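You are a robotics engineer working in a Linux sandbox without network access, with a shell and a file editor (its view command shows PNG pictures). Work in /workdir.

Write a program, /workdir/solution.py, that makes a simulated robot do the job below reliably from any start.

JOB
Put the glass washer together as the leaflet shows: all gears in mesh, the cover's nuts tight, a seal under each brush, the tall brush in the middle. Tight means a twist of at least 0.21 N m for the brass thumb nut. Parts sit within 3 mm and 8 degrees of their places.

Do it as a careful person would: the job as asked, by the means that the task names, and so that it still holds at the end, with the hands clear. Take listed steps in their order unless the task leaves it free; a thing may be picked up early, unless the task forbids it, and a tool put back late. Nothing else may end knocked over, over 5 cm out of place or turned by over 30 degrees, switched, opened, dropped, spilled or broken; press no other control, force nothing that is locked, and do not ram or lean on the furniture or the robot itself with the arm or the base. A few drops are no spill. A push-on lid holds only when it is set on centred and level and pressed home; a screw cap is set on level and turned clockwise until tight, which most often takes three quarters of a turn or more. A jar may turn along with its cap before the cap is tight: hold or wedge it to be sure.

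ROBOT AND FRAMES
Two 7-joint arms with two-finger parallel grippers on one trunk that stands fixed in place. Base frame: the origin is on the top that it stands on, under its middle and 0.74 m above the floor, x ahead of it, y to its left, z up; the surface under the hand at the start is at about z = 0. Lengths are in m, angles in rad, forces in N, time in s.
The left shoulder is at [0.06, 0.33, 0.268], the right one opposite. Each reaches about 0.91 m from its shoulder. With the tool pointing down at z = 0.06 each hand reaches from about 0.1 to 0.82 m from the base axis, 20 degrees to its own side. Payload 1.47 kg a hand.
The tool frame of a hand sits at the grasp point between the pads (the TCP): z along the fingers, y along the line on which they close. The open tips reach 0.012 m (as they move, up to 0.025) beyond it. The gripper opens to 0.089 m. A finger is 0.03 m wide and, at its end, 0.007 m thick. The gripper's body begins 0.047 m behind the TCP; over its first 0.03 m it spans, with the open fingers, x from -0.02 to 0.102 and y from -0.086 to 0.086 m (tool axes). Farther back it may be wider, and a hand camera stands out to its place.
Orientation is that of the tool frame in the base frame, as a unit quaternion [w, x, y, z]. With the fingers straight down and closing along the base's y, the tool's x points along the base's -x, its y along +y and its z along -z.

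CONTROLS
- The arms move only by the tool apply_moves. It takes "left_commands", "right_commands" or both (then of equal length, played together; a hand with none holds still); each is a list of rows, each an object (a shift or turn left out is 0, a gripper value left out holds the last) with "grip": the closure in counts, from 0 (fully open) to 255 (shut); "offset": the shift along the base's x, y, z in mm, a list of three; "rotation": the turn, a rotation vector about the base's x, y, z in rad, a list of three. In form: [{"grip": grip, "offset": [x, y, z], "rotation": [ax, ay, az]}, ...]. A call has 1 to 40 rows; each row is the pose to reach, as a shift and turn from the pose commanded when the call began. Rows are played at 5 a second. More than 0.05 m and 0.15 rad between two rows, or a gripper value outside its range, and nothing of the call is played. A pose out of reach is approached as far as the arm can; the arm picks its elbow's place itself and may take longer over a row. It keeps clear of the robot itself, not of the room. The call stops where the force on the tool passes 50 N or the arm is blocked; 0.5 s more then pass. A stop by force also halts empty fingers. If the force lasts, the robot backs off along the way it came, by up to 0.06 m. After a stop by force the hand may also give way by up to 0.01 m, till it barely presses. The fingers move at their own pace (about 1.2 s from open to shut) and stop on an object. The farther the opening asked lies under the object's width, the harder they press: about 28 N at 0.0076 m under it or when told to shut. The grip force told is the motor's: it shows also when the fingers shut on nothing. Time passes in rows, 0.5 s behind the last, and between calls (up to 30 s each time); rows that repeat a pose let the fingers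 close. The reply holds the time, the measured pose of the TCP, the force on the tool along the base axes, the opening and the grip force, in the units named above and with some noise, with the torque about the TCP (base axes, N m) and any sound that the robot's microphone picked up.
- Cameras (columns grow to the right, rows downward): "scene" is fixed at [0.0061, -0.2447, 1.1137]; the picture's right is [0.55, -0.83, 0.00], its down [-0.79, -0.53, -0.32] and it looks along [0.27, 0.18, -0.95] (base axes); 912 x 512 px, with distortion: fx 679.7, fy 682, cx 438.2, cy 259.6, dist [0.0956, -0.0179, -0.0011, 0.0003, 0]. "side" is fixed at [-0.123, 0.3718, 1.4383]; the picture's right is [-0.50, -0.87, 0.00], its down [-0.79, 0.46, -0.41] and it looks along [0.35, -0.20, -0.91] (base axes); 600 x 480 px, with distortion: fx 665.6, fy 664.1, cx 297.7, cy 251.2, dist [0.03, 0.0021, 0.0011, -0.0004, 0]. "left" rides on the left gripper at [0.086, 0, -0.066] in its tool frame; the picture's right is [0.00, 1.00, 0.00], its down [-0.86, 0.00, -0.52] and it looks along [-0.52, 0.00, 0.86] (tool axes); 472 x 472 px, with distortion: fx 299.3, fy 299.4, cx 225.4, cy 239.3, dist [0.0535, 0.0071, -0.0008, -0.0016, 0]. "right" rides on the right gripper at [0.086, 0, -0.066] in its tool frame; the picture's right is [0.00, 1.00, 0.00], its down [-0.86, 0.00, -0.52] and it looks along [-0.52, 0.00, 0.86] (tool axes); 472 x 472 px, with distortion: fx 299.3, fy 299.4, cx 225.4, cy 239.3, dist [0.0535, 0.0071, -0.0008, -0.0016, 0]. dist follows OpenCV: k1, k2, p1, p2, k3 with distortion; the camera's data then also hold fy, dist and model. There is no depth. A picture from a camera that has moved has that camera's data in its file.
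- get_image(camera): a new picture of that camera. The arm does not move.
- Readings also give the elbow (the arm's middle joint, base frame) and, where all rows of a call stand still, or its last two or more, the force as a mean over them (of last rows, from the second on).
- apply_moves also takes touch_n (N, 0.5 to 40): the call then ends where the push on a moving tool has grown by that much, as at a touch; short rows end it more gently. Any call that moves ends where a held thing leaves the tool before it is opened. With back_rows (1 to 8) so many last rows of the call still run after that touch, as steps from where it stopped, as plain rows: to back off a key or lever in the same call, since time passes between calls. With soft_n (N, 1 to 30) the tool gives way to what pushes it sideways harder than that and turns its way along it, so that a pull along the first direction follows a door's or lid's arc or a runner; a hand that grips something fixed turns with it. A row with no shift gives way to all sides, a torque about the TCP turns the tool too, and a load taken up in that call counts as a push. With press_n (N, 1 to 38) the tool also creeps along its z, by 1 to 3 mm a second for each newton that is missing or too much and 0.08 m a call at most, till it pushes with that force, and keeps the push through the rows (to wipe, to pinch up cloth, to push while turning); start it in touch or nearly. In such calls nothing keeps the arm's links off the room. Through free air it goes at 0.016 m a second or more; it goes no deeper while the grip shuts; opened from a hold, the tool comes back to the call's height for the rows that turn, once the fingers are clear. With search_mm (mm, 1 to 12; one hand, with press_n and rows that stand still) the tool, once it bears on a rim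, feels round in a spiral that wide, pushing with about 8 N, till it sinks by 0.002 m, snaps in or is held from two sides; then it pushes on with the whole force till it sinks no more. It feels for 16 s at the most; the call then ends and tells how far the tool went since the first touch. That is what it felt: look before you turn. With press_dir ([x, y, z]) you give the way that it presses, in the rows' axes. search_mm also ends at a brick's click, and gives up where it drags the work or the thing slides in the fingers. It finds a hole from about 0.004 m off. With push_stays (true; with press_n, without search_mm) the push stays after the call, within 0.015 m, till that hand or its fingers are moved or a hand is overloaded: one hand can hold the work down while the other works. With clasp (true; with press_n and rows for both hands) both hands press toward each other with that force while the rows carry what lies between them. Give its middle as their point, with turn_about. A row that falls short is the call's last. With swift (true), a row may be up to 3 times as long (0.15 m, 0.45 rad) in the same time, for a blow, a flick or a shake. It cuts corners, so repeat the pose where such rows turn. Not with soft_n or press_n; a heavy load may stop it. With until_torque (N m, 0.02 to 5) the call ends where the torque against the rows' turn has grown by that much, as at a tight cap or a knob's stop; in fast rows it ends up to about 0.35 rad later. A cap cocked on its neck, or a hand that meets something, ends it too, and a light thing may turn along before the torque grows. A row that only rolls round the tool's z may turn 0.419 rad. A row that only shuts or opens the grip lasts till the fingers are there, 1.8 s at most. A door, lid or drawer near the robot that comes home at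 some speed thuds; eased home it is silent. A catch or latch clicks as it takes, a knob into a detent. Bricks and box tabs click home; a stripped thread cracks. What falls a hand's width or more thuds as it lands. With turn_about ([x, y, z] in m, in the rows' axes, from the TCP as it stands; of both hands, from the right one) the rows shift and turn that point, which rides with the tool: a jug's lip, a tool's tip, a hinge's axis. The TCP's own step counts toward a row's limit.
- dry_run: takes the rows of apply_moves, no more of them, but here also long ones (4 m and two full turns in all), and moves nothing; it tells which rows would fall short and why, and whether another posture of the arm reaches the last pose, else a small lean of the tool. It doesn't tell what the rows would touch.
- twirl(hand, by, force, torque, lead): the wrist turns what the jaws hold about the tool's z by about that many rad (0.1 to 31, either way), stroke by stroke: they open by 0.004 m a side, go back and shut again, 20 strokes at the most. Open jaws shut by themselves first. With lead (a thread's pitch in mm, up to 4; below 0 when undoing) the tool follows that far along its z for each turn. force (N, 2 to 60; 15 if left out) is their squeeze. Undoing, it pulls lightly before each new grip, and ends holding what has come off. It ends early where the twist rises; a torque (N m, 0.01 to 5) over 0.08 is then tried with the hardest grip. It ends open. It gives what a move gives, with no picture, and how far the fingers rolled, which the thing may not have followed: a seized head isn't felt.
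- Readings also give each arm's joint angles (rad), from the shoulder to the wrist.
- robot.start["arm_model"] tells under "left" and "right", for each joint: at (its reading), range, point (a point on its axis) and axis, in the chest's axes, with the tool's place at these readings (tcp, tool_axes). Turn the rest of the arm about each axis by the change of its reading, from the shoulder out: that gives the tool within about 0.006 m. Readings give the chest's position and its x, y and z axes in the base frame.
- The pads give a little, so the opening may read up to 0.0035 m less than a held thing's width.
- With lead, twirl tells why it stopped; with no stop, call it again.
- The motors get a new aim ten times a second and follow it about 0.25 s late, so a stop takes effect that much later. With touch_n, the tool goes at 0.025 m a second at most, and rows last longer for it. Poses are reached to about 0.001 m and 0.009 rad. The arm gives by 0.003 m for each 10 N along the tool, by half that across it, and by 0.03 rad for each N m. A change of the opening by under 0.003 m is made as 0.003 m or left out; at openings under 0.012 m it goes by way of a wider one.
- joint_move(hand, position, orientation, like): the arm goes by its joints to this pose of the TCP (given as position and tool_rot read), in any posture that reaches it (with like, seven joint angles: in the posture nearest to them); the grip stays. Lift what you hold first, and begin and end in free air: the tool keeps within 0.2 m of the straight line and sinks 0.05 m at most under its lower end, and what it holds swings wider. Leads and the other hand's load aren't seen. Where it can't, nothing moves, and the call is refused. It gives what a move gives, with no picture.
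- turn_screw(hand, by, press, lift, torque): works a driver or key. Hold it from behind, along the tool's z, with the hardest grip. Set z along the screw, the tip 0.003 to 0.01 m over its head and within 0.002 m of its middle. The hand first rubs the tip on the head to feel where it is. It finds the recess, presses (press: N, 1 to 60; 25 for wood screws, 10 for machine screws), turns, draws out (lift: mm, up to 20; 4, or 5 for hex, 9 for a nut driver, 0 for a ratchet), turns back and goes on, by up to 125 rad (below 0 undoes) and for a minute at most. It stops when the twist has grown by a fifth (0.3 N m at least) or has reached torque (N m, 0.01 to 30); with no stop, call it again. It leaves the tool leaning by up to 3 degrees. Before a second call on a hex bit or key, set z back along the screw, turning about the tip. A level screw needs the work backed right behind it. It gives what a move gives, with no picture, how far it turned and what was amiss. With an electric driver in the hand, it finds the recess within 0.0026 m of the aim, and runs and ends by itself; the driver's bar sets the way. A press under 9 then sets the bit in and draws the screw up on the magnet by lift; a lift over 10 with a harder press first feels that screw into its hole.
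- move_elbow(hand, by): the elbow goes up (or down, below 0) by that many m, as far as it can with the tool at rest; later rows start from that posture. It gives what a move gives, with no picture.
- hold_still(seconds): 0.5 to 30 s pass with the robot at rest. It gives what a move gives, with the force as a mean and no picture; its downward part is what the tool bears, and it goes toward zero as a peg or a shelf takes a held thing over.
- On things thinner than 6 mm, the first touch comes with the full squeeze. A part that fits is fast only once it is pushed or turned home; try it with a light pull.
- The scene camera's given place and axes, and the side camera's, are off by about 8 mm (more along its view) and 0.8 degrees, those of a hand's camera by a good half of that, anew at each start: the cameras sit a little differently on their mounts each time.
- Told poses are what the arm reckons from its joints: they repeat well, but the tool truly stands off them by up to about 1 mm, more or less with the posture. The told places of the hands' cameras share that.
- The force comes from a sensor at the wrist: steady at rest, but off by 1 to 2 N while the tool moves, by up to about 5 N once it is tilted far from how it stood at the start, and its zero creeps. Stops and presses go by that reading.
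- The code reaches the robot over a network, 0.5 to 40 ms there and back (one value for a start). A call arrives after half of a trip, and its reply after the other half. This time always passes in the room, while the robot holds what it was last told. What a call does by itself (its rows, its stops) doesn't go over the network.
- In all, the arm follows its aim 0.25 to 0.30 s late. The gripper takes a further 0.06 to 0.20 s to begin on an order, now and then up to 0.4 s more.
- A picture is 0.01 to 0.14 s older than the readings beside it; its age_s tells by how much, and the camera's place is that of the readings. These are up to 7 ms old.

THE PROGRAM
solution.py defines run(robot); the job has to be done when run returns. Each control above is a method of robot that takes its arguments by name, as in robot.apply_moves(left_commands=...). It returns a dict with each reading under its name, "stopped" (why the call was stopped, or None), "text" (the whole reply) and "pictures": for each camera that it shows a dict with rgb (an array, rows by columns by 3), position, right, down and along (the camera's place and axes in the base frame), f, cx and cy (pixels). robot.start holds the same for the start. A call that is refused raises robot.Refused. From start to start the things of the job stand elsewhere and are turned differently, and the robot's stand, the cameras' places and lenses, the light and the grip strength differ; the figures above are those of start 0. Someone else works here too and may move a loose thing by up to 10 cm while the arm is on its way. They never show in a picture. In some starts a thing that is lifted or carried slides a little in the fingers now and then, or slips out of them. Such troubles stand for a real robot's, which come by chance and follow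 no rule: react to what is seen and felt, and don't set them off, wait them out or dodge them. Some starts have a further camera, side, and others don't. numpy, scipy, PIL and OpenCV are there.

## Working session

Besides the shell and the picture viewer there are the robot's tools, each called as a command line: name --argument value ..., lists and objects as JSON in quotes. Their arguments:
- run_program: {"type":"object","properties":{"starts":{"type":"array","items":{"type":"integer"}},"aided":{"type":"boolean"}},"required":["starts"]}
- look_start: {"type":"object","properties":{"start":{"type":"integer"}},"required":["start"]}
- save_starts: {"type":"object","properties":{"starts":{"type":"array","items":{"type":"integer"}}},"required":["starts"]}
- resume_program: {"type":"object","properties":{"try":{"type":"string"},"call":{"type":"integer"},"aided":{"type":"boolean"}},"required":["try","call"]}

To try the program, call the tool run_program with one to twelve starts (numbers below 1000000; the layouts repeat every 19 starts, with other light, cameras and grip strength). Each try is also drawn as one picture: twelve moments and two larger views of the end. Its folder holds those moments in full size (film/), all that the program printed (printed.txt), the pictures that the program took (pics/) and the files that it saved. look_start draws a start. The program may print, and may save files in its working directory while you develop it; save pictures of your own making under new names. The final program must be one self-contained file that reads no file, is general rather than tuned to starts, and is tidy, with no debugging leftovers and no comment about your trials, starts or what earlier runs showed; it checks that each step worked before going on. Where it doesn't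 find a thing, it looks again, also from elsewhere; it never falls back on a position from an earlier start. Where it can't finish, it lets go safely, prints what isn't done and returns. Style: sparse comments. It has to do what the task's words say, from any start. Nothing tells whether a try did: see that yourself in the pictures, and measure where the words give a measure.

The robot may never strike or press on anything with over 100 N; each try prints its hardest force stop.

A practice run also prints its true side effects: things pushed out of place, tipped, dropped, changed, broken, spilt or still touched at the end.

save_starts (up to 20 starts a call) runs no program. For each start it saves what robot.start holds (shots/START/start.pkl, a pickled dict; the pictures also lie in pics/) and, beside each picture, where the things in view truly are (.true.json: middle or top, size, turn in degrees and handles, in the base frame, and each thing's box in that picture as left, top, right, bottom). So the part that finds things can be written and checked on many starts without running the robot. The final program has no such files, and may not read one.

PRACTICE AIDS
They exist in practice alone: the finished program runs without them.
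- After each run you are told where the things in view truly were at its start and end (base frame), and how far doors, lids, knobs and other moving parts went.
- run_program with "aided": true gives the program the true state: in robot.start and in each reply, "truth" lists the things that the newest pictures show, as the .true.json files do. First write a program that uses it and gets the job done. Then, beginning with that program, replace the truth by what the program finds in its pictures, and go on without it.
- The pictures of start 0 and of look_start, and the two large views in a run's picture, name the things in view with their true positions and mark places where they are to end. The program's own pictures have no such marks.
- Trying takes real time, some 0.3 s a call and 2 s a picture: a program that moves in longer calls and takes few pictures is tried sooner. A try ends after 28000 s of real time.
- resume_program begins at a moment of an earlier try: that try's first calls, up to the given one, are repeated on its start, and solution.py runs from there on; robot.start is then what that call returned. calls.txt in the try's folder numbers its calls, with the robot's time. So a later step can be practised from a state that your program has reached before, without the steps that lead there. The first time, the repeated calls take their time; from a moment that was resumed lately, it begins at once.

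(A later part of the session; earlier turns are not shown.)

```bash
cd /workdir; cat src/d_bench.py; cat dev/mock.py; cat src/z_debug.py; cat dev/xr.py; cat dev/build.py
```

```text
# ---------------------------------------------------------------- the bench

NICHE_WIDTH, NICHE_FRONT, NICHE_HEIGHT = 490, 303, 607  # room that the arms may count on, before they see more
TRUNK = [block(30, 80, half=(55, 0)), block(25, 600), block(56, 330, (60, 330)), block(56, 330, (60, -330))]


class Bench:
    """What is known to stand where."""

    def __init__(self):
        self.base = None
        self.loose = []
        self.fitted = []  # posed in the frame of the base
        self.trays = []
        self.furniture = []
        self.cover_place = None
        self.pegs = []  # left bare by the brushes
        self.snags = []  # tool poses of grasps that failed
        self.doubted = []  # places where a close look did not find the part

    def mark_leaflet(self, cover):
        """The leaflet leans back from just behind the cover's tray, with the wall behind it."""
        steps = [block(0, top, (215 + top / 2.2, 0), (120, 270)) for top in range(60, 361, 60)]
        self.cover_place = cover.pose
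        self.furniture = [(upright(*cover.position[:2]), steps + [block(0, 600, (500, 0), (190, 1500))])]

    def open_area(self):
        """The cells of the grid between the robot and the leaflet."""
        x, y, _ = np.moveaxis(GRID, -1, 0)
        behind = (x > self.cover_place[0, 3] + 130) & (abs(y - self.cover_place[1, 3]) < 260)
        return (x > np.where(abs(y) < 70, 170, 100)) & (y < self.extent(1)) & (-y < self.extent(-1)) & ~behind

    def assembly(self):
        return [Part(part.kind, self.base.pose @ part.pose) for part in self.fitted]

    def parts(self):
        return ([self.base] if self.base else []) + self.assembly() + self.loose

    def missing(self, kind):
        return kind.count - sum(part.kind is kind for part in self.fitted + self.loose)

    def landmark(self):
        """What shows where the washer stands, and the height of what falls onto it."""
        covers = [part for part in self.assembly() if part.kind is COVER]
        return (covers[0], RIM + PLATE) if covers else (self.base, FLOOR)

    def support(self, pose):
        def within(at, half):
            return (abs(carry(inverse(at), pose[:3, 3]))[:2] < half).all()

        if within(self.base.pose, BASE.blocks[0][2:4]):
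            return self.landmark()[1]
        return TRAY_TOP * any(within(*tray) for tray in self.trays)

    def free_place(self, near):
        """A place on a tray with room round it, not too close to a shoulder."""
        def merit(place):
            gaps = [apart(place, part.pose) - part.kind.radius for part in self.parts()]
            cramped = max(260 - apart(place, upright(60, 330 * np.sign(place[1, 3]))), 0) / 3
            return min([110] + gaps + [2 * apart(place, peg) for peg in self.pegs]) - apart(place, near) / 15 - cramped

        return max((at @ upright(x, y, TRAY_TOP) for at, half in self.trays
                    for x, y in product(*np.linspace(50 - half, half - 50, 11).T)), key=merit)

    def extent(self, side):
        """How far to the left (1) or right (-1) there is room."""
        edges = [side * carry(at, box((-w, w), (-h, h), [0]))[:, 1] for at, (w, h) in self.trays]
        return max([NICHE_WIDTH] + [edge.max() + 170 for edge in edges])

    def snagging(self, tools):
        """A cost for each tool pose, for trying again where a grasp failed."""
        cost = np.zeros(len(tools))
        for snag in self.snags:
            shift, swing = length((tools - snag)[:, :2, 3]), length((tools - snag)[:, :3, 0])
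            cost += 10 * (shift < 20) + np.maximum(15 - shift - 80 * swing, 0)
        return cost

    def crowding(self, tools, discs, margin, without=None):
        """A cost for each tool pose, for coming near known things or low over unknown ground."""
        groups = [(at, [block(0, -99, half=half), *rim(half[0] - 4, half[1] - 4, 4, 14)]) for at, half in self.trays]
        for part in self.parts():
            at, blocks = part.room
            groups.append((at, [(*blocks[0][:5], -99)] if part is without else blocks))
        groups += [(upright(0, 0), TRUNK)] + [(at, [block(5, 30)]) for at in self.pegs]
        points = tools[:, None, :3, 3] + discs[:, :3] @ tools[:, :3, :3].transpose(0, 2, 1)
        points[..., 2] -= np.outer(1 - tools[:, 2, 2] ** 2, discs[:, 3])
        cost, outside = np.zeros(len(tools)), np.inf
        for index, (pose, blocks) in enumerate(groups + self.furniture):
            local = carry(inverse(pose), points)
            for x, y, w, h, radius, top in blocks:
                beside = length(np.maximum(abs(local[..., :2] - (x, y)) - (w, h), 0)) - radius
                outside = np.minimum(outside, beside) if index < len(groups) else outside
                clearance = np.maximum(beside - discs[:, 3], local[..., 2] - top).min(1)
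                cost += np.maximum(1 - clearance / margin, 0) ** 2 * 10 + np.interp(clearance, (-1, 1), (10, 0))
        unknown = np.interp(outside + np.minimum(discs[:, 3], 26), (15, 35, 70, 300), (-99, 120, 135, 170))
        return cost + np.maximum(unknown - points[..., 2], 0).max(1) / 8
# kinematic dry test of the planner on all layouts, with perfect perception
from off import *
import off
WALL={6:-505,14:-510,3:-560,9:-560,7:-650}
class Robot:
    class Refused(Exception):pass
    def __init__(s,n):
        s.start=pickle.load(open(f'/workdir/shots/{n}/start.pkl','rb'));s.r=dict(s.start);s.n=0;s.ext=np.zeros(3);s.worst=(0,'')
    def bind(s,job): s.job=job;s.A={a.name:a for a in job.arms};s.cmd={a.name:a.chain(a.joints[None])[0][0] for a in job.arms}
    def visit(s,h,Q):
        a=s.A[h];T,ax,pv=a.chain(Q);e=np.vstack([pv[:,3]-55*ax[:,3],pv[:,3]+15*ax[:,3]]);s.n+=1
        if s.n>2 and len(Q)>1:
            st=a.strain(Q).max()
            if st>s.worst[0]: s.worst=(round(st),h[0],s.job.to_do[0].kind.name if s.job.to_do else '-',T[a.strain(Q).argmax(),:3,3].round(),Q[a.strain(Q).argmax()].round(1))
            s.ext=np.maximum(s.ext,[e[:,1].max()+58,58-e[:,1].min(),0])
        s.r[h+'_position']=T[-1,:3,3]/1000;s.r[h+'_tool_rot']=np.roll(Rotation.from_matrix(T[-1,:3,:3]).as_quat(),1);s.r[h+'_joint angles']=Q[-1];s.r['stopped']=None
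    def joint_move(s,hand,position,orientation,like):
        a=s.A[hand];G=frame(1000*np.array(position),Rotation.from_quat(np.roll(orientation,-1)).as_matrix());q,m,_=a.solve(np.array([like]),G[None],4)
        if m[0]>2: print('  unreachable',G[:3,3],m)
        s.visit(hand,np.linspace(a.joints,q[0],20));s.cmd[hand]=G;return s.r
    def apply_moves(s,**kw):
        h='left' if 'left_commands' in kw else 'right';a=s.A[h];q=a.joints[None];Q=[];assert len(kw[h+'_commands'])<=40
        for row in kw[h+'_commands']:
            G=nudged(s.cmd[h],np.r_[row['offset'],1000*np.array(row['rotation'])]);q=a.solve(q,G[None],3)[0];Q.append(q[0])
            if 'grip' in row:
                g=WIDE*(1-row['grip']/255);w=s.job.to_do[0].kind.width if s.job.to_do else 0;w=w*(abs(g-FORK)>.01)*(abs(g-FLAT)>.01);s.r[h+'_finger_gap']=max(g,w)/1000;s.r[h+'_grip_force']=20*(g<w)
        short={11:7,25:7,36:14.8,4:5}.get(kw.get('touch_n'),0)
        if short and not (short==7 and s.job.to_do[0].kind is SEAL): G=raised(G,short);Q.append(a.solve(q,G[None],3)[0][0])
        s.cmd[h]=G;s.visit(h,np.array(Q));s.r['stopped']='touch' if short else None;s.r[h+'_ft_torque']=[0,0,.3*(0<length(row['rotation'])<.06)]
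        if 'until_torque' in kw: s.r['stopped']='torque'
        return s.r
    def hold_still(s,seconds): return s.r
def layout(n):
    T=fulltruth(n);P=[p for p in T if p.kind is PINION][0];b=[p for p in T if p.kind is SHORT_BRUSH and p.position[0]>380][0];C=[p for p in T if p.kind is COVER][0]
    R=upright(*P.position[:2],0,azimuth(b.position-P.position)-azimuth([140,194.5]));L=spun(at_height(C.pose,0),90)
    T=[p for p in T if p.kind is not SEAL]+[Part(SEAL,R@upright(70,-17+55*k,5)) for k in range(5)]
    if n==4:T.append(Part(GEAR,upright(168,-445,5)))
    if n==14:T.append(Part(SHORT_BRUSH,upright(180,590,5)))
    return T,[(R@upright(15,93),np.array([165,145])),(L@upright(-40,0),np.array([165,145]))]
for n in (map(int,sys.argv[1:]) if len(sys.argv)>1 else range(19)):
    T,trays=layout(n);r=Robot(n);job=Job(r);r.bind(job);log=[];t=time.time()
    class V: pass
    def look(a): v=V();v.tool=a.pose;v.mount=MOUNT.copy();v.channels={'glint':np.zeros((30,30),np.float32)};v.project=lambda X:X[:,:2];return v
    Arm.bear_down=lambda a,z,f,s,r:(a.line(at_height(a.aim,z+1.5 if f==36 else z-1)),setattr(a,"wrench",a.wrench+9));Arm.look=look;off.calibrate=lambda v,b=None:(MOUNT.copy(),b and b.pose);off.find_trays=lambda v:trays
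    off.find=lambda k,v,o,*a:[p for p in T if p.kind is k];off.measure=lambda v,p,*a:(p.pose,1);off.measure_held=lambda v,l,*g:(l.pose,1)
    def wrapm(o,name,f):
        g=getattr(o,name)
        def w(*a):
            x=g(*a);m=f(x,*a)
            if m:log.append(m)
            return x
        setattr(o,name,w)
    pg={}
    wrapm(job,'plan_grasp',lambda x,a,p,s:pg.update({(a,p):x[0]}))
    wrapm(job,'choose',lambda x,s,P:'HEMMED' if not x else ('%s%s(%d,%d)h%d/%d:%.0f'%(x[1].name[0],s.kind.name[:2].upper(),*x[2].position[:2],heading_of(x[2].pose@x[0]),round(lean_of(x[0])),pg[x[1],x[2]])) if (abs(lean_of(x[0]))>1 and s.kind.height<50) or pg[x[1],x[2]]>9+6*(s.kind is PINION) else '')
    wrapm(job,'stroke',lambda x,*a:'st%d..%d'%tuple(x))
    for a in job.arms: wrapm(a,'route',lambda x,*g:'!%.0f%s'%(x[1],'v'*(len(x[0])>2)) if x[1]>14 else '')
    try: job.run();job.stand_clear()
    except Trouble as e: log.append('FAIL '+str(e))
    print(n,'%.0fs'%(time.time()-t),r.ext[:2].round(),int(job.bench.extent(1)),int(job.bench.extent(-1)),r.worst,' '.join(log),flush=True)


# ======== development only
import pickle, sys, time, traceback
np.set_printoptions(precision=2, suppress=True, linewidth=250)
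_L = open('log.txt', 'w'); _V = []; _T0 = time.time(); _S = {'n': 0, 't': 0}
def _log(*a): print(*a, file=_L, flush=True)
def _where(): return '/'.join(f.name for f in traceback.extract_stack()[:-2] if f.name in Job.__dict__ and f.name not in ('run', 'persist') or f.name in ('travel', 'settle', 'lower', 'grip', 'roll', 'rise', 'feel_for_hole', 'bear_down'))
def _lean(T): return np.degrees(np.arcsin(T[2, 0]))
def _hook(owner, name, after):
    f = owner[name] if isinstance(owner, dict) else getattr(owner, name)
    def g(*a, **k):
        x = f(*a, **k); after(x, *a, **k); return x
    owner.__setitem__(name, g) if isinstance(owner, dict) else setattr(owner, name, g)
def _read(x, arm, r):
    if not hasattr(arm, 'aim'): return
    _S['n'] += 1; _S['t'] = r['time']
    ex = {k: v for k, v in r.items() if k not in arm.robot.start and 'allow' not in k and 'mean' not in k and 'stop' not in k}
    _log(f"{_S['n']} {r['time']:.1f} ({time.time() - _T0:.0f}) {arm.name[0]} {_where()}", arm.pose[:3, 3].round(1), f'h{heading_of(arm.pose):.1f}/{_lean(arm.pose):.1f} gap {arm.gap:.1f} g', r[arm.name + '_grip_force'], 'F', arm.wrench[:3], f'M {arm.wrench[5]:.2f}', 'q', arm.joints, f'st {arm.strain(arm.joints[None])[0]:.0f}', (r['stopped'] or '')[:130], ex or '')
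_hook(Arm, 'read', _read)
def _pk(p): return p and (p.kind.name, p.pose.copy())
def _look(v, arm):
    _S['n'] += 1; b = arm.bench; v.n = _S['n']
    _V.append(dict(n=v.n, hand=arm.name, tag=_where(), position=v.tool[:3, 3].copy(), gap=v.gap, mount=v.mount, parts=[_pk(p) for p in b.parts()], load=_pk(arm.load), fitted=[_pk(p) for p in b.fitted], trays=b.trays))
_hook(Arm, 'look', _look)
def _measure(x, view, part, others, slack):
    if 'sighting' not in [f.name for f in traceback.extract_stack()]:
        _log(f'  MEASURE {view.n} {part.kind.name} slack {slack}', x[0][:3, 3], 'moved', (x[0] - part.pose)[:2, 3], f'{wrap(azimuth(x[0][:, 0]) - azimuth(part.pose[:, 0])):.2f} share {x[1]:.2f}')
_hook(globals(), 'measure', _measure)
_hook(globals(), 'measure_held', lambda x, v, l, *a: _log(f'  HELD {v.n} {l.kind.name}', (x[0] - l.pose)[:3, 3], (1000 * turn_between(l.pose, x[0])).round(), f'share {x[1]:.2f}'))
_hook(globals(), 'calibrate', lambda x, v, b=None: _log('  MOUNT', (inverse(MOUNT) @ x[0])[:3, 3], 1000 * turn_between(np.eye(4), inverse(MOUNT) @ x[0])))
_hook(Job, 'take_stock', lambda x, j, v: _log('  STOCK', x, ' '.join('%s(%d,%d,%d)' % (p.kind.name[:2], *p.position) for p in j.bench.loose)))
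_hook(Arm, 'route', lambda x, a, g, d: _log(f'  ROUTE hazard {x[1]:.1f} stops {len(x[0])}', x[0][-1]))
_hook(Job, 'plan_grasp', lambda x, j, a, p, s: _log('  PLAN', a.name, p.kind.name, p.position, round(x[0], 1), round(lean_of(x[1]))))
_hook(Job, 'plan_rescue', lambda x, j, a, p: _log('  RESCUE PLAN', a.name, round(x[0], 1), x[1] is not None and (round(lean_of(x[1])), round(lean_of(p.pose @ x[1])), round(heading_of(p.pose @ x[1])))))
_hook(globals(), 'fit_fallen', lambda x, k, p, v, o: _log('  FALLEN', k.name, p, 'share', int(100 * x[1]), carry(x[0], (0, 0, k.height / 2)), round(tilt_of(x[0])), round(azimuth(x[0][:, 2])), '' if x[1] > .58 else 'None'))
_run = run
_print = print
def print(*a, **k):
    _print(*a, **k)
    if 'file' not in k: _print('PRINT', *a, file=_L, flush=True)
def run(robot):
    try: _run(robot)
    finally:
        pickle.dump(_V, open('views.pkl', 'wb')); print(f"sim {_S['t']:.0f} s, real {time.time() - _T0:.0f} s, cpu {time.process_time():.0f} s")

# experiment: real job with forced drops in mid-carry
_rng = np.random.default_rng(int(time.time() * 1e6) % 1000003)
def _drop_swing(arm, joints, fraction):
    q = arm.joints + fraction * (joints - arm.joints); T = arm.chain(np.array([q, joints]))[0]
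    _swing(arm, q, T[0])
    way = toward(azimuth((T[1] - T[0])[:, 3])); k = arm.load.kind
    tip = 0 if k is COVER else _rng.uniform(.15, .4)
    rows = [{'offset': (way * 22 * i + 3 * i * UP).tolist(), 'rotation': (arm.aim[:3, 1] * min(tip, .14 * i)).tolist()} for i in (1, 2, 3, 4)]
    rows[1]['grip'] = 255 * (1 - (k.width + 7) / WIDE)
    _log('DROP', k.name, fraction, (T[0] @ arm.load.pose)[:3, 3]); arm.load = None
    arm.command('apply_moves', **{f'{arm.name}_commands': rows}); arm.aim = nudged(arm.aim, np.r_[rows[-1]['offset'], 1000 * np.array(rows[-1]['rotation'])])
    raise Trouble('X ' + k.name)
_swing = Arm.swing; _D = {'on': None}
def _sw(arm, joints, goal, splits=2):
    if arm.load and _D['on'] is not None:
        f = _D['on']; _D['on'] = None; _drop_swing(arm, joints, f)
    _swing(arm, joints, goal, splits)
Arm.swing = _sw
_insert = Job.insert
def _ins(job, arm, seat):
    k = 19 - len(job.to_do)
    if k in _D['drops']: _D['drops'].remove(k); _D['on'] = _rng.uniform(.05, .5)
    if k in _D['cock']:
        _D['cock'].remove(k); place = _insert(job, arm, seat); arm.rise(2)
        arm.line(frame(_rng.uniform(1.8, 2.6) * toward(_rng.uniform(0, 360))) @ arm.aim); _log('COCK'); return place
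    return _insert(job, arm, seat)
Job.insert = _ins
def _run(robot):
    job = Job(robot); b = job.bench
    for step, arm in product((job.duck, job.park), job.arms): job.persist(step, arm)
    job.persist(job.get_bearings)
    job.to_do = leaflet(b.base)
    x = b.base.position[0]; mode = 0 if x < 300 else 1
    _D['drops'], _D['cock'], skip = [([2, 5, 6, 7], [], range(8, 19)), ([14, 17, 18], [9, 10, 11, 12], [0])][mode]
    _log('MODE', mode)
    while job.to_do:
        for attempt in range(0 if 19 - len(job.to_do) in skip else 5):
            try:
                if attempt: job.recover()
                job.fit(job.to_do[0]); break
            except Trouble as t:
                print(19 - len(job.to_do), str(t)[:60])
                if attempt == 4: job.let_go()
        job.to_do.pop(0)
    job.park(job.busy)
import glob,sys
files=sorted(glob.glob('/workdir/src/[a-y]_*.py'))+([] if 'final' in sys.argv else ['/workdir/src/z_debug.py'])+[a for a in sys.argv[1:] if a.endswith('.py')]
s=''.join(open(f).read() for f in files);compile(s,'solution.py','exec');open('/workdir/solution.py','w').write(s);print(len(s.splitlines()),'lines')
```

```bash
cd /workdir; cat src/a_shapes.py
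```

```text
"""Puts the glass washer together. Lengths are in mm, headings and leans in degrees."""
from contextlib import suppress
from dataclasses import dataclass, replace
from itertools import product

import cv2
import numpy as np
from scipy.spatial.transform import Rotation

inverse = np.linalg.inv
UP = np.array([0.0, 0.0, 1.0])


class Trouble(Exception):
    """A step did not work."""


class Refusal(Trouble):
    """The robot would not begin a move."""


# ---------------------------------------------------------------- geometry

def length(vectors):
    return np.linalg.norm(vectors, axis=-1)


def wrap(angle, period=360):
    return (angle + period / 2) % period - period / 2


def azimuth(vector):
    return np.degrees(np.arctan2(vector[1], vector[0]))


def toward(heading):
    a = np.radians(heading)
    return np.stack([np.cos(a), np.sin(a), 0 * a], -1)


def turn(vector):
    return cv2.Rodrigues(np.array(vector, float))[0]


def turn_between(start, end):
    return Rotation.from_matrix(end[:3, :3] @ start[:3, :3].T).as_rotvec()


def frame(position=(0, 0, 0), rotation=np.eye(3)):
    pose = np.eye(4)
    pose[:3, :3], pose[:3, 3] = rotation, position
    return pose


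def upright(x, y, z=0, yaw=0):
    return frame((x, y, z), turn(np.radians(yaw) * UP))


def nudge(change):
    """A small shift in mm and turn in mrad."""
    return frame(change[:3], turn(np.array(change[3:6]) / 1000))


def nudged(pose, change):
    return frame(pose[:3, 3] + change[:3], nudge(change)[:3, :3] @ pose[:3, :3])


def raised(pose, by):
    return frame(by * UP) @ pose


def at_height(pose, z):
    return raised(pose, z - pose[2, 3])


def spun(pose, by):
    return frame(pose[:3, 3], turn(np.radians(by) * UP) @ pose[:3, :3])


def carry(pose, points):
    return np.asarray(points) @ pose[:3, :3].T + pose[:3, 3]


def apart(a, b):
    return length(a[:2, 3] - b[:2, 3])


def tool_pose(position, heading, lean=0):
    """The camera sits toward the heading; a positive lean swings the fingers that way."""
    down = turn(np.radians(heading) * UP) @ np.diag([1.0, -1.0, -1.0])
    return frame(position, down @ turn([0, np.radians(lean), 0]))


def heading_of(tool):
    return wrap(azimuth(tool[:, 1]) + 90)


def lean_of(tool):
    return azimuth((-tool[2, 2], tool[2, 0]))


def tilt_of(pose):
    return azimuth((pose[2, 2], length(pose[:2, 2])))


# ---------------------------------------------------------------- the parts

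@dataclass(eq=False)
class Piece:
    """A convex bit of a part, and how its outline stands out in a picture."""
    points: np.ndarray
    contrast: str = None
    level: float = None     # higher pieces hide lower ones
    foot: float = -np.inf   # the outline counts from this height up

    def __post_init__(self):
        if self.level is None:
            self.level = self.points[:, 2].max()


@dataclass(eq=False)
class Kind:
    name: str
    count: int
    pieces: list
    blocks: list       # the room that it takes up
    width: float = 0   # between the pads
    hold: float = 0    # height of the fingertips over its underside
    period: float = 0  # turn that maps it onto itself, 0 if it is round
    play: float = 2    # how far over its seat it may seem to stop
    flank: list = None  # its pieces as they look from the side

    def __post_init__(self):
        self.flank = self.flank or [Piece(piece.points, piece.contrast, piece.level) for piece in self.pieces]
        self.height = max(top for *_, top in self.blocks)
        self.radius = length(self.blocks[0][2:4]) + self.blocks[0][4]
        self.opening = max(self.width + 9, 34)
        self.tall = self.height > 50
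        self.least_lean = -55 if self.tall else -35  # beyond that the camera meets the ground


@dataclass(eq=False)
class Part:
    kind: Kind
    pose: np.ndarray

    @property
    def position(self):
        return self.pose[:3, 3]

    @property
    def points(self):
        return carry(self.pose, np.vstack([piece.points for piece in self.kind.flank]))

    @property
    def standing(self):
        return tilt_of(self.pose) < 10

    @property
    def room(self):
        """A frame, and the blocks that the part takes up in it."""
        if tilt_of(self.pose) < 45:
            return self.pose, self.kind.blocks
        level = upright(0, 0, 0, azimuth(self.pose[:, 2]))
        low, high = np.percentile(carry(inverse(level), self.points), (0, 100), 0)
        return level, [block(0, high[2], (high + low)[:2] / 2, (high - low)[:2] / 2)]


def rings(*profile, at=(0, 0), n=24):
    around = toward(np.arange(n) * 360 / n)
    return np.vstack([radius * around + (*at, z) for radius, z in profile])


def box(xs, ys, zs):
    return np.array(list(product(xs, ys, zs)), float)


def teeth(count, *flank):
    tooth = [(r, side * w, z) for r, w in flank for side in (-1, 1) for z in (2.2, 9.8)]
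    tooth = np.vstack([tooth, box((flank[0][0], flank[-1][0] - .7), (-.4, .4), (0, 12))])
    return [Piece(carry(upright(0, 0, 0, k * 360 / count), tooth), 'any') for k in range(count)]


def block(radius, top, at=(0, 0), half=(0, 0)):
    """An upright box with rounded corners."""
    return (*at, *half, radius, top)


def rim(w, h, radius, top):
    return [block(radius, top, at, half) for s in (-1, 1) for at, half in (((s * w, 0), (0, h)), ((0, s * h), (w, 0)))]


def brush(name, count, height):
    pieces = [Piece(rings((23, 5), (23, height - 25)), 'fuzzy'),
              Piece(rings((11, height - 22.4), (11, height - 3), (8, height)), 'any'),
              Piece(rings((8, height)), 'any', height + .1)]
    flank = [Piece(rings((25, 14), (25, height - 24)), 'fuzzy'), pieces[1], Piece(rings((12.5, 0), (12.5, 14)), 'any')]
    return Kind(name, count, pieces, [block(28, height - 21), block(11, height)], 22, height - 19, play=9, flank=flank)


PITCH = 40.85
PINS = [(PITCH, PITCH), (0, 0), (-PITCH, PITCH), (-PITCH, -PITCH), (PITCH, -PITCH)]
DRIVE_PIN = (89.0, PITCH)
STUDS = [(-102.85, 0), (102.85, 0)]
TRAY_TOP, FLOOR, RIM, PIN_TOP, DRIVE_PIN_TOP, STUD_TOP, SHAFT_TOP = 5, 50, 68, 80.5, 66.5, 88, 135
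PLATE, BOSS, THREAD = 4.7, 20.7, 1

BASE = Kind('base', 1,
            [Piece(box((-124.6, 124.6), (-86.7, 86.7), [RIM]), 'dark'),
             Piece(box((-124.6, 124.6), (-86.7, 86.7), (0, RIM))),
             Piece(rings((2.9, DRIVE_PIN_TOP - 1.3), (1.9, DRIVE_PIN_TOP), at=DRIVE_PIN), 'glint', RIM + 1)]
            + [Piece(rings((4, PIN_TOP - 2), (2.5, PIN_TOP), at=p), 'glint') for p in PINS]
            + [Piece(rings((3, 72), (3, STUD_TOP - 1), (2, STUD_TOP), at=p), 'any', foot=74) for p in STUDS],
            [block(0, FLOOR - 10, half=(124, 86)), *rim(122, 84, 2.6, RIM)]
            + [block(4, PIN_TOP, p) for p in PINS] + [block(5, STUD_TOP, p) for p in STUDS], period=360)
PINION = Kind('pinion', 1,
              [Piece(rings((13.3, 0), (13.3, 12)), 'any'), Piece(rings((3.9, 16)), 'any'),
               *teeth(8, (12, 3.5), (19.3, 2.9), (23.3, 1))],
              [block(23, 12), block(8, 16)], 43.5, 2.5, 45, play=9)
GEAR = Kind('gear', 5,
            [Piece(rings((23.4, 0), (23.4, 12)), 'any'), Piece(rings((7, 12), (7, 82), (4.2, 85)), 'any', foot=50),
             *teeth(12, (22, 3.9), (29.7, 2.7), (33, 1.2))],
            [block(33, 12), block(7, 85)], 14, 50, 30)
COVER = Kind('cover', 1,
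             [Piece(box((-125, 125), (-87, 87), (0, PLATE)), 'any'), Piece(rings((19, BOSS)), 'any'),
              Piece(rings((7.9, BOSS + .1)), 'dark')]
             + [Piece(rings((7.9, PLATE + .1), at=p), 'dark') for p in PINS if any(p)]
             + [Piece(rings((3.9, PLATE + .1), at=p), 'dark') for p in STUDS],
             [block(0, 0, half=(125, 87)), block(19, BOSS)], 38, 6.5, 180)
NUT = Kind('nut', 2,
           [Piece(rings((13.8, 4), (13.8, 15.2)), 'any'), Piece(rings((13.8, 15.3)), 'any'),
            Piece(rings((4.15, 15.4)), 'dark')], [block(14, 15.3)], 28, 4)
SEAL = Kind('seal', 5,
            [Piece(rings((12.2, 0), (12.2, 9.9)), 'any'), Piece(rings((12.25, 10)), 'any'),
             Piece(rings((8.5, 10.1)), 'any')], [block(12.25, 10)], 24.5, 2)
SHORT_BRUSH = brush('short brush', 4, 110.7)
TALL_BRUSH = brush('tall brush', 1, 150.7)
LOOSE_KINDS = TALL_BRUSH, SHORT_BRUSH, GEAR, COVER, PINION, NUT, SEAL
BY_THE_BULK = {GEAR: replace(GEAR, width=63, hold=-8),  # other ways to hold them when they lie
               SHORT_BRUSH: replace(SHORT_BRUSH, width=50, hold=35), TALL_BRUSH: replace(TALL_BRUSH, width=50, hold=55)}
SHAFT = Kind('shaft', 5, [Piece(rings((7, 95), (7, SHAFT_TOP - 3), (4.2, SHAFT_TOP)), 'any', foot=105),
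                          Piece(rings((4.2, SHAFT_TOP)), 'any', SHAFT_TOP + .1)], [block(7, SHAFT_TOP)])


def fingertip(gap):
    """How far the fingers reach beyond the TCP at this opening."""
    return np.sqrt(55 ** 2 - (gap / 2 - 9) ** 2) - 29.9


def finger_pieces(gap):
    tip, half = fingertip(gap), gap / 2

    def plate(width, ys, end):
        return np.vstack([box((-width, width), ys, (tip - 50, end - 2)), box((2 - width, width - 2), ys, [end])])

    knuckle = np.vstack([box((-10, 17), (half + 2, half + 17), [tip - 40]),
                         box((-10, 17), (half + 1, half + 50), [tip - 68]),
                         box([20], (4 + half / 3, 60), [-50])])
    one = [Piece(plate(15.07, (half + .12, half + 2), tip - .98), 'dark', 1000),
           Piece(plate(15.54, (half + 2, half + 7.07), tip - .13), 'dark', 1000),
           Piece(box((-10, 11), (half + 4, half + 13.5), (tip - 50, tip - 10.5)), None, 1001),
           Piece(knuckle, None, 1001)]
    return one + [Piece(piece.points * (1, -1, 1), piece.contrast, piece.level) for piece in one]


def hand_discs(gap):
    """The hand's underside, as x, y, z and radius in the tool frame."""
    tip, half = fingertip(gap), gap / 2
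    one = [(x, half + 3.5, tip, 3.5) for x in (-12, -6, 0, 6, 12)]
    one += [(x, half + y, tip - z, 6) for x in (-7, 7)
            for y, z in ((7, 11), (7, 25), (10, 40), (19, 48), (30, 56), (41, 64))]
    one += [(1, 24, -47, 26), (21, 44, -47, 6), (-18, 44, -47, 6), (0, 20, -90, 33), (0, 20, -140, 38)]
    one += [(x, 0, z, 13) for x, z in ((45, -70), (64, -60), (80, -47), (92, -47), (92, -85))]
    one += [(x, 13, z, 14) for x in (-40, -58) for z in (-100, -150)] + [(0, 15, z, 48) for z in (-200, -260)]
    return np.vstack([one, np.multiply(one, (1, -1, 1, 1))])
```

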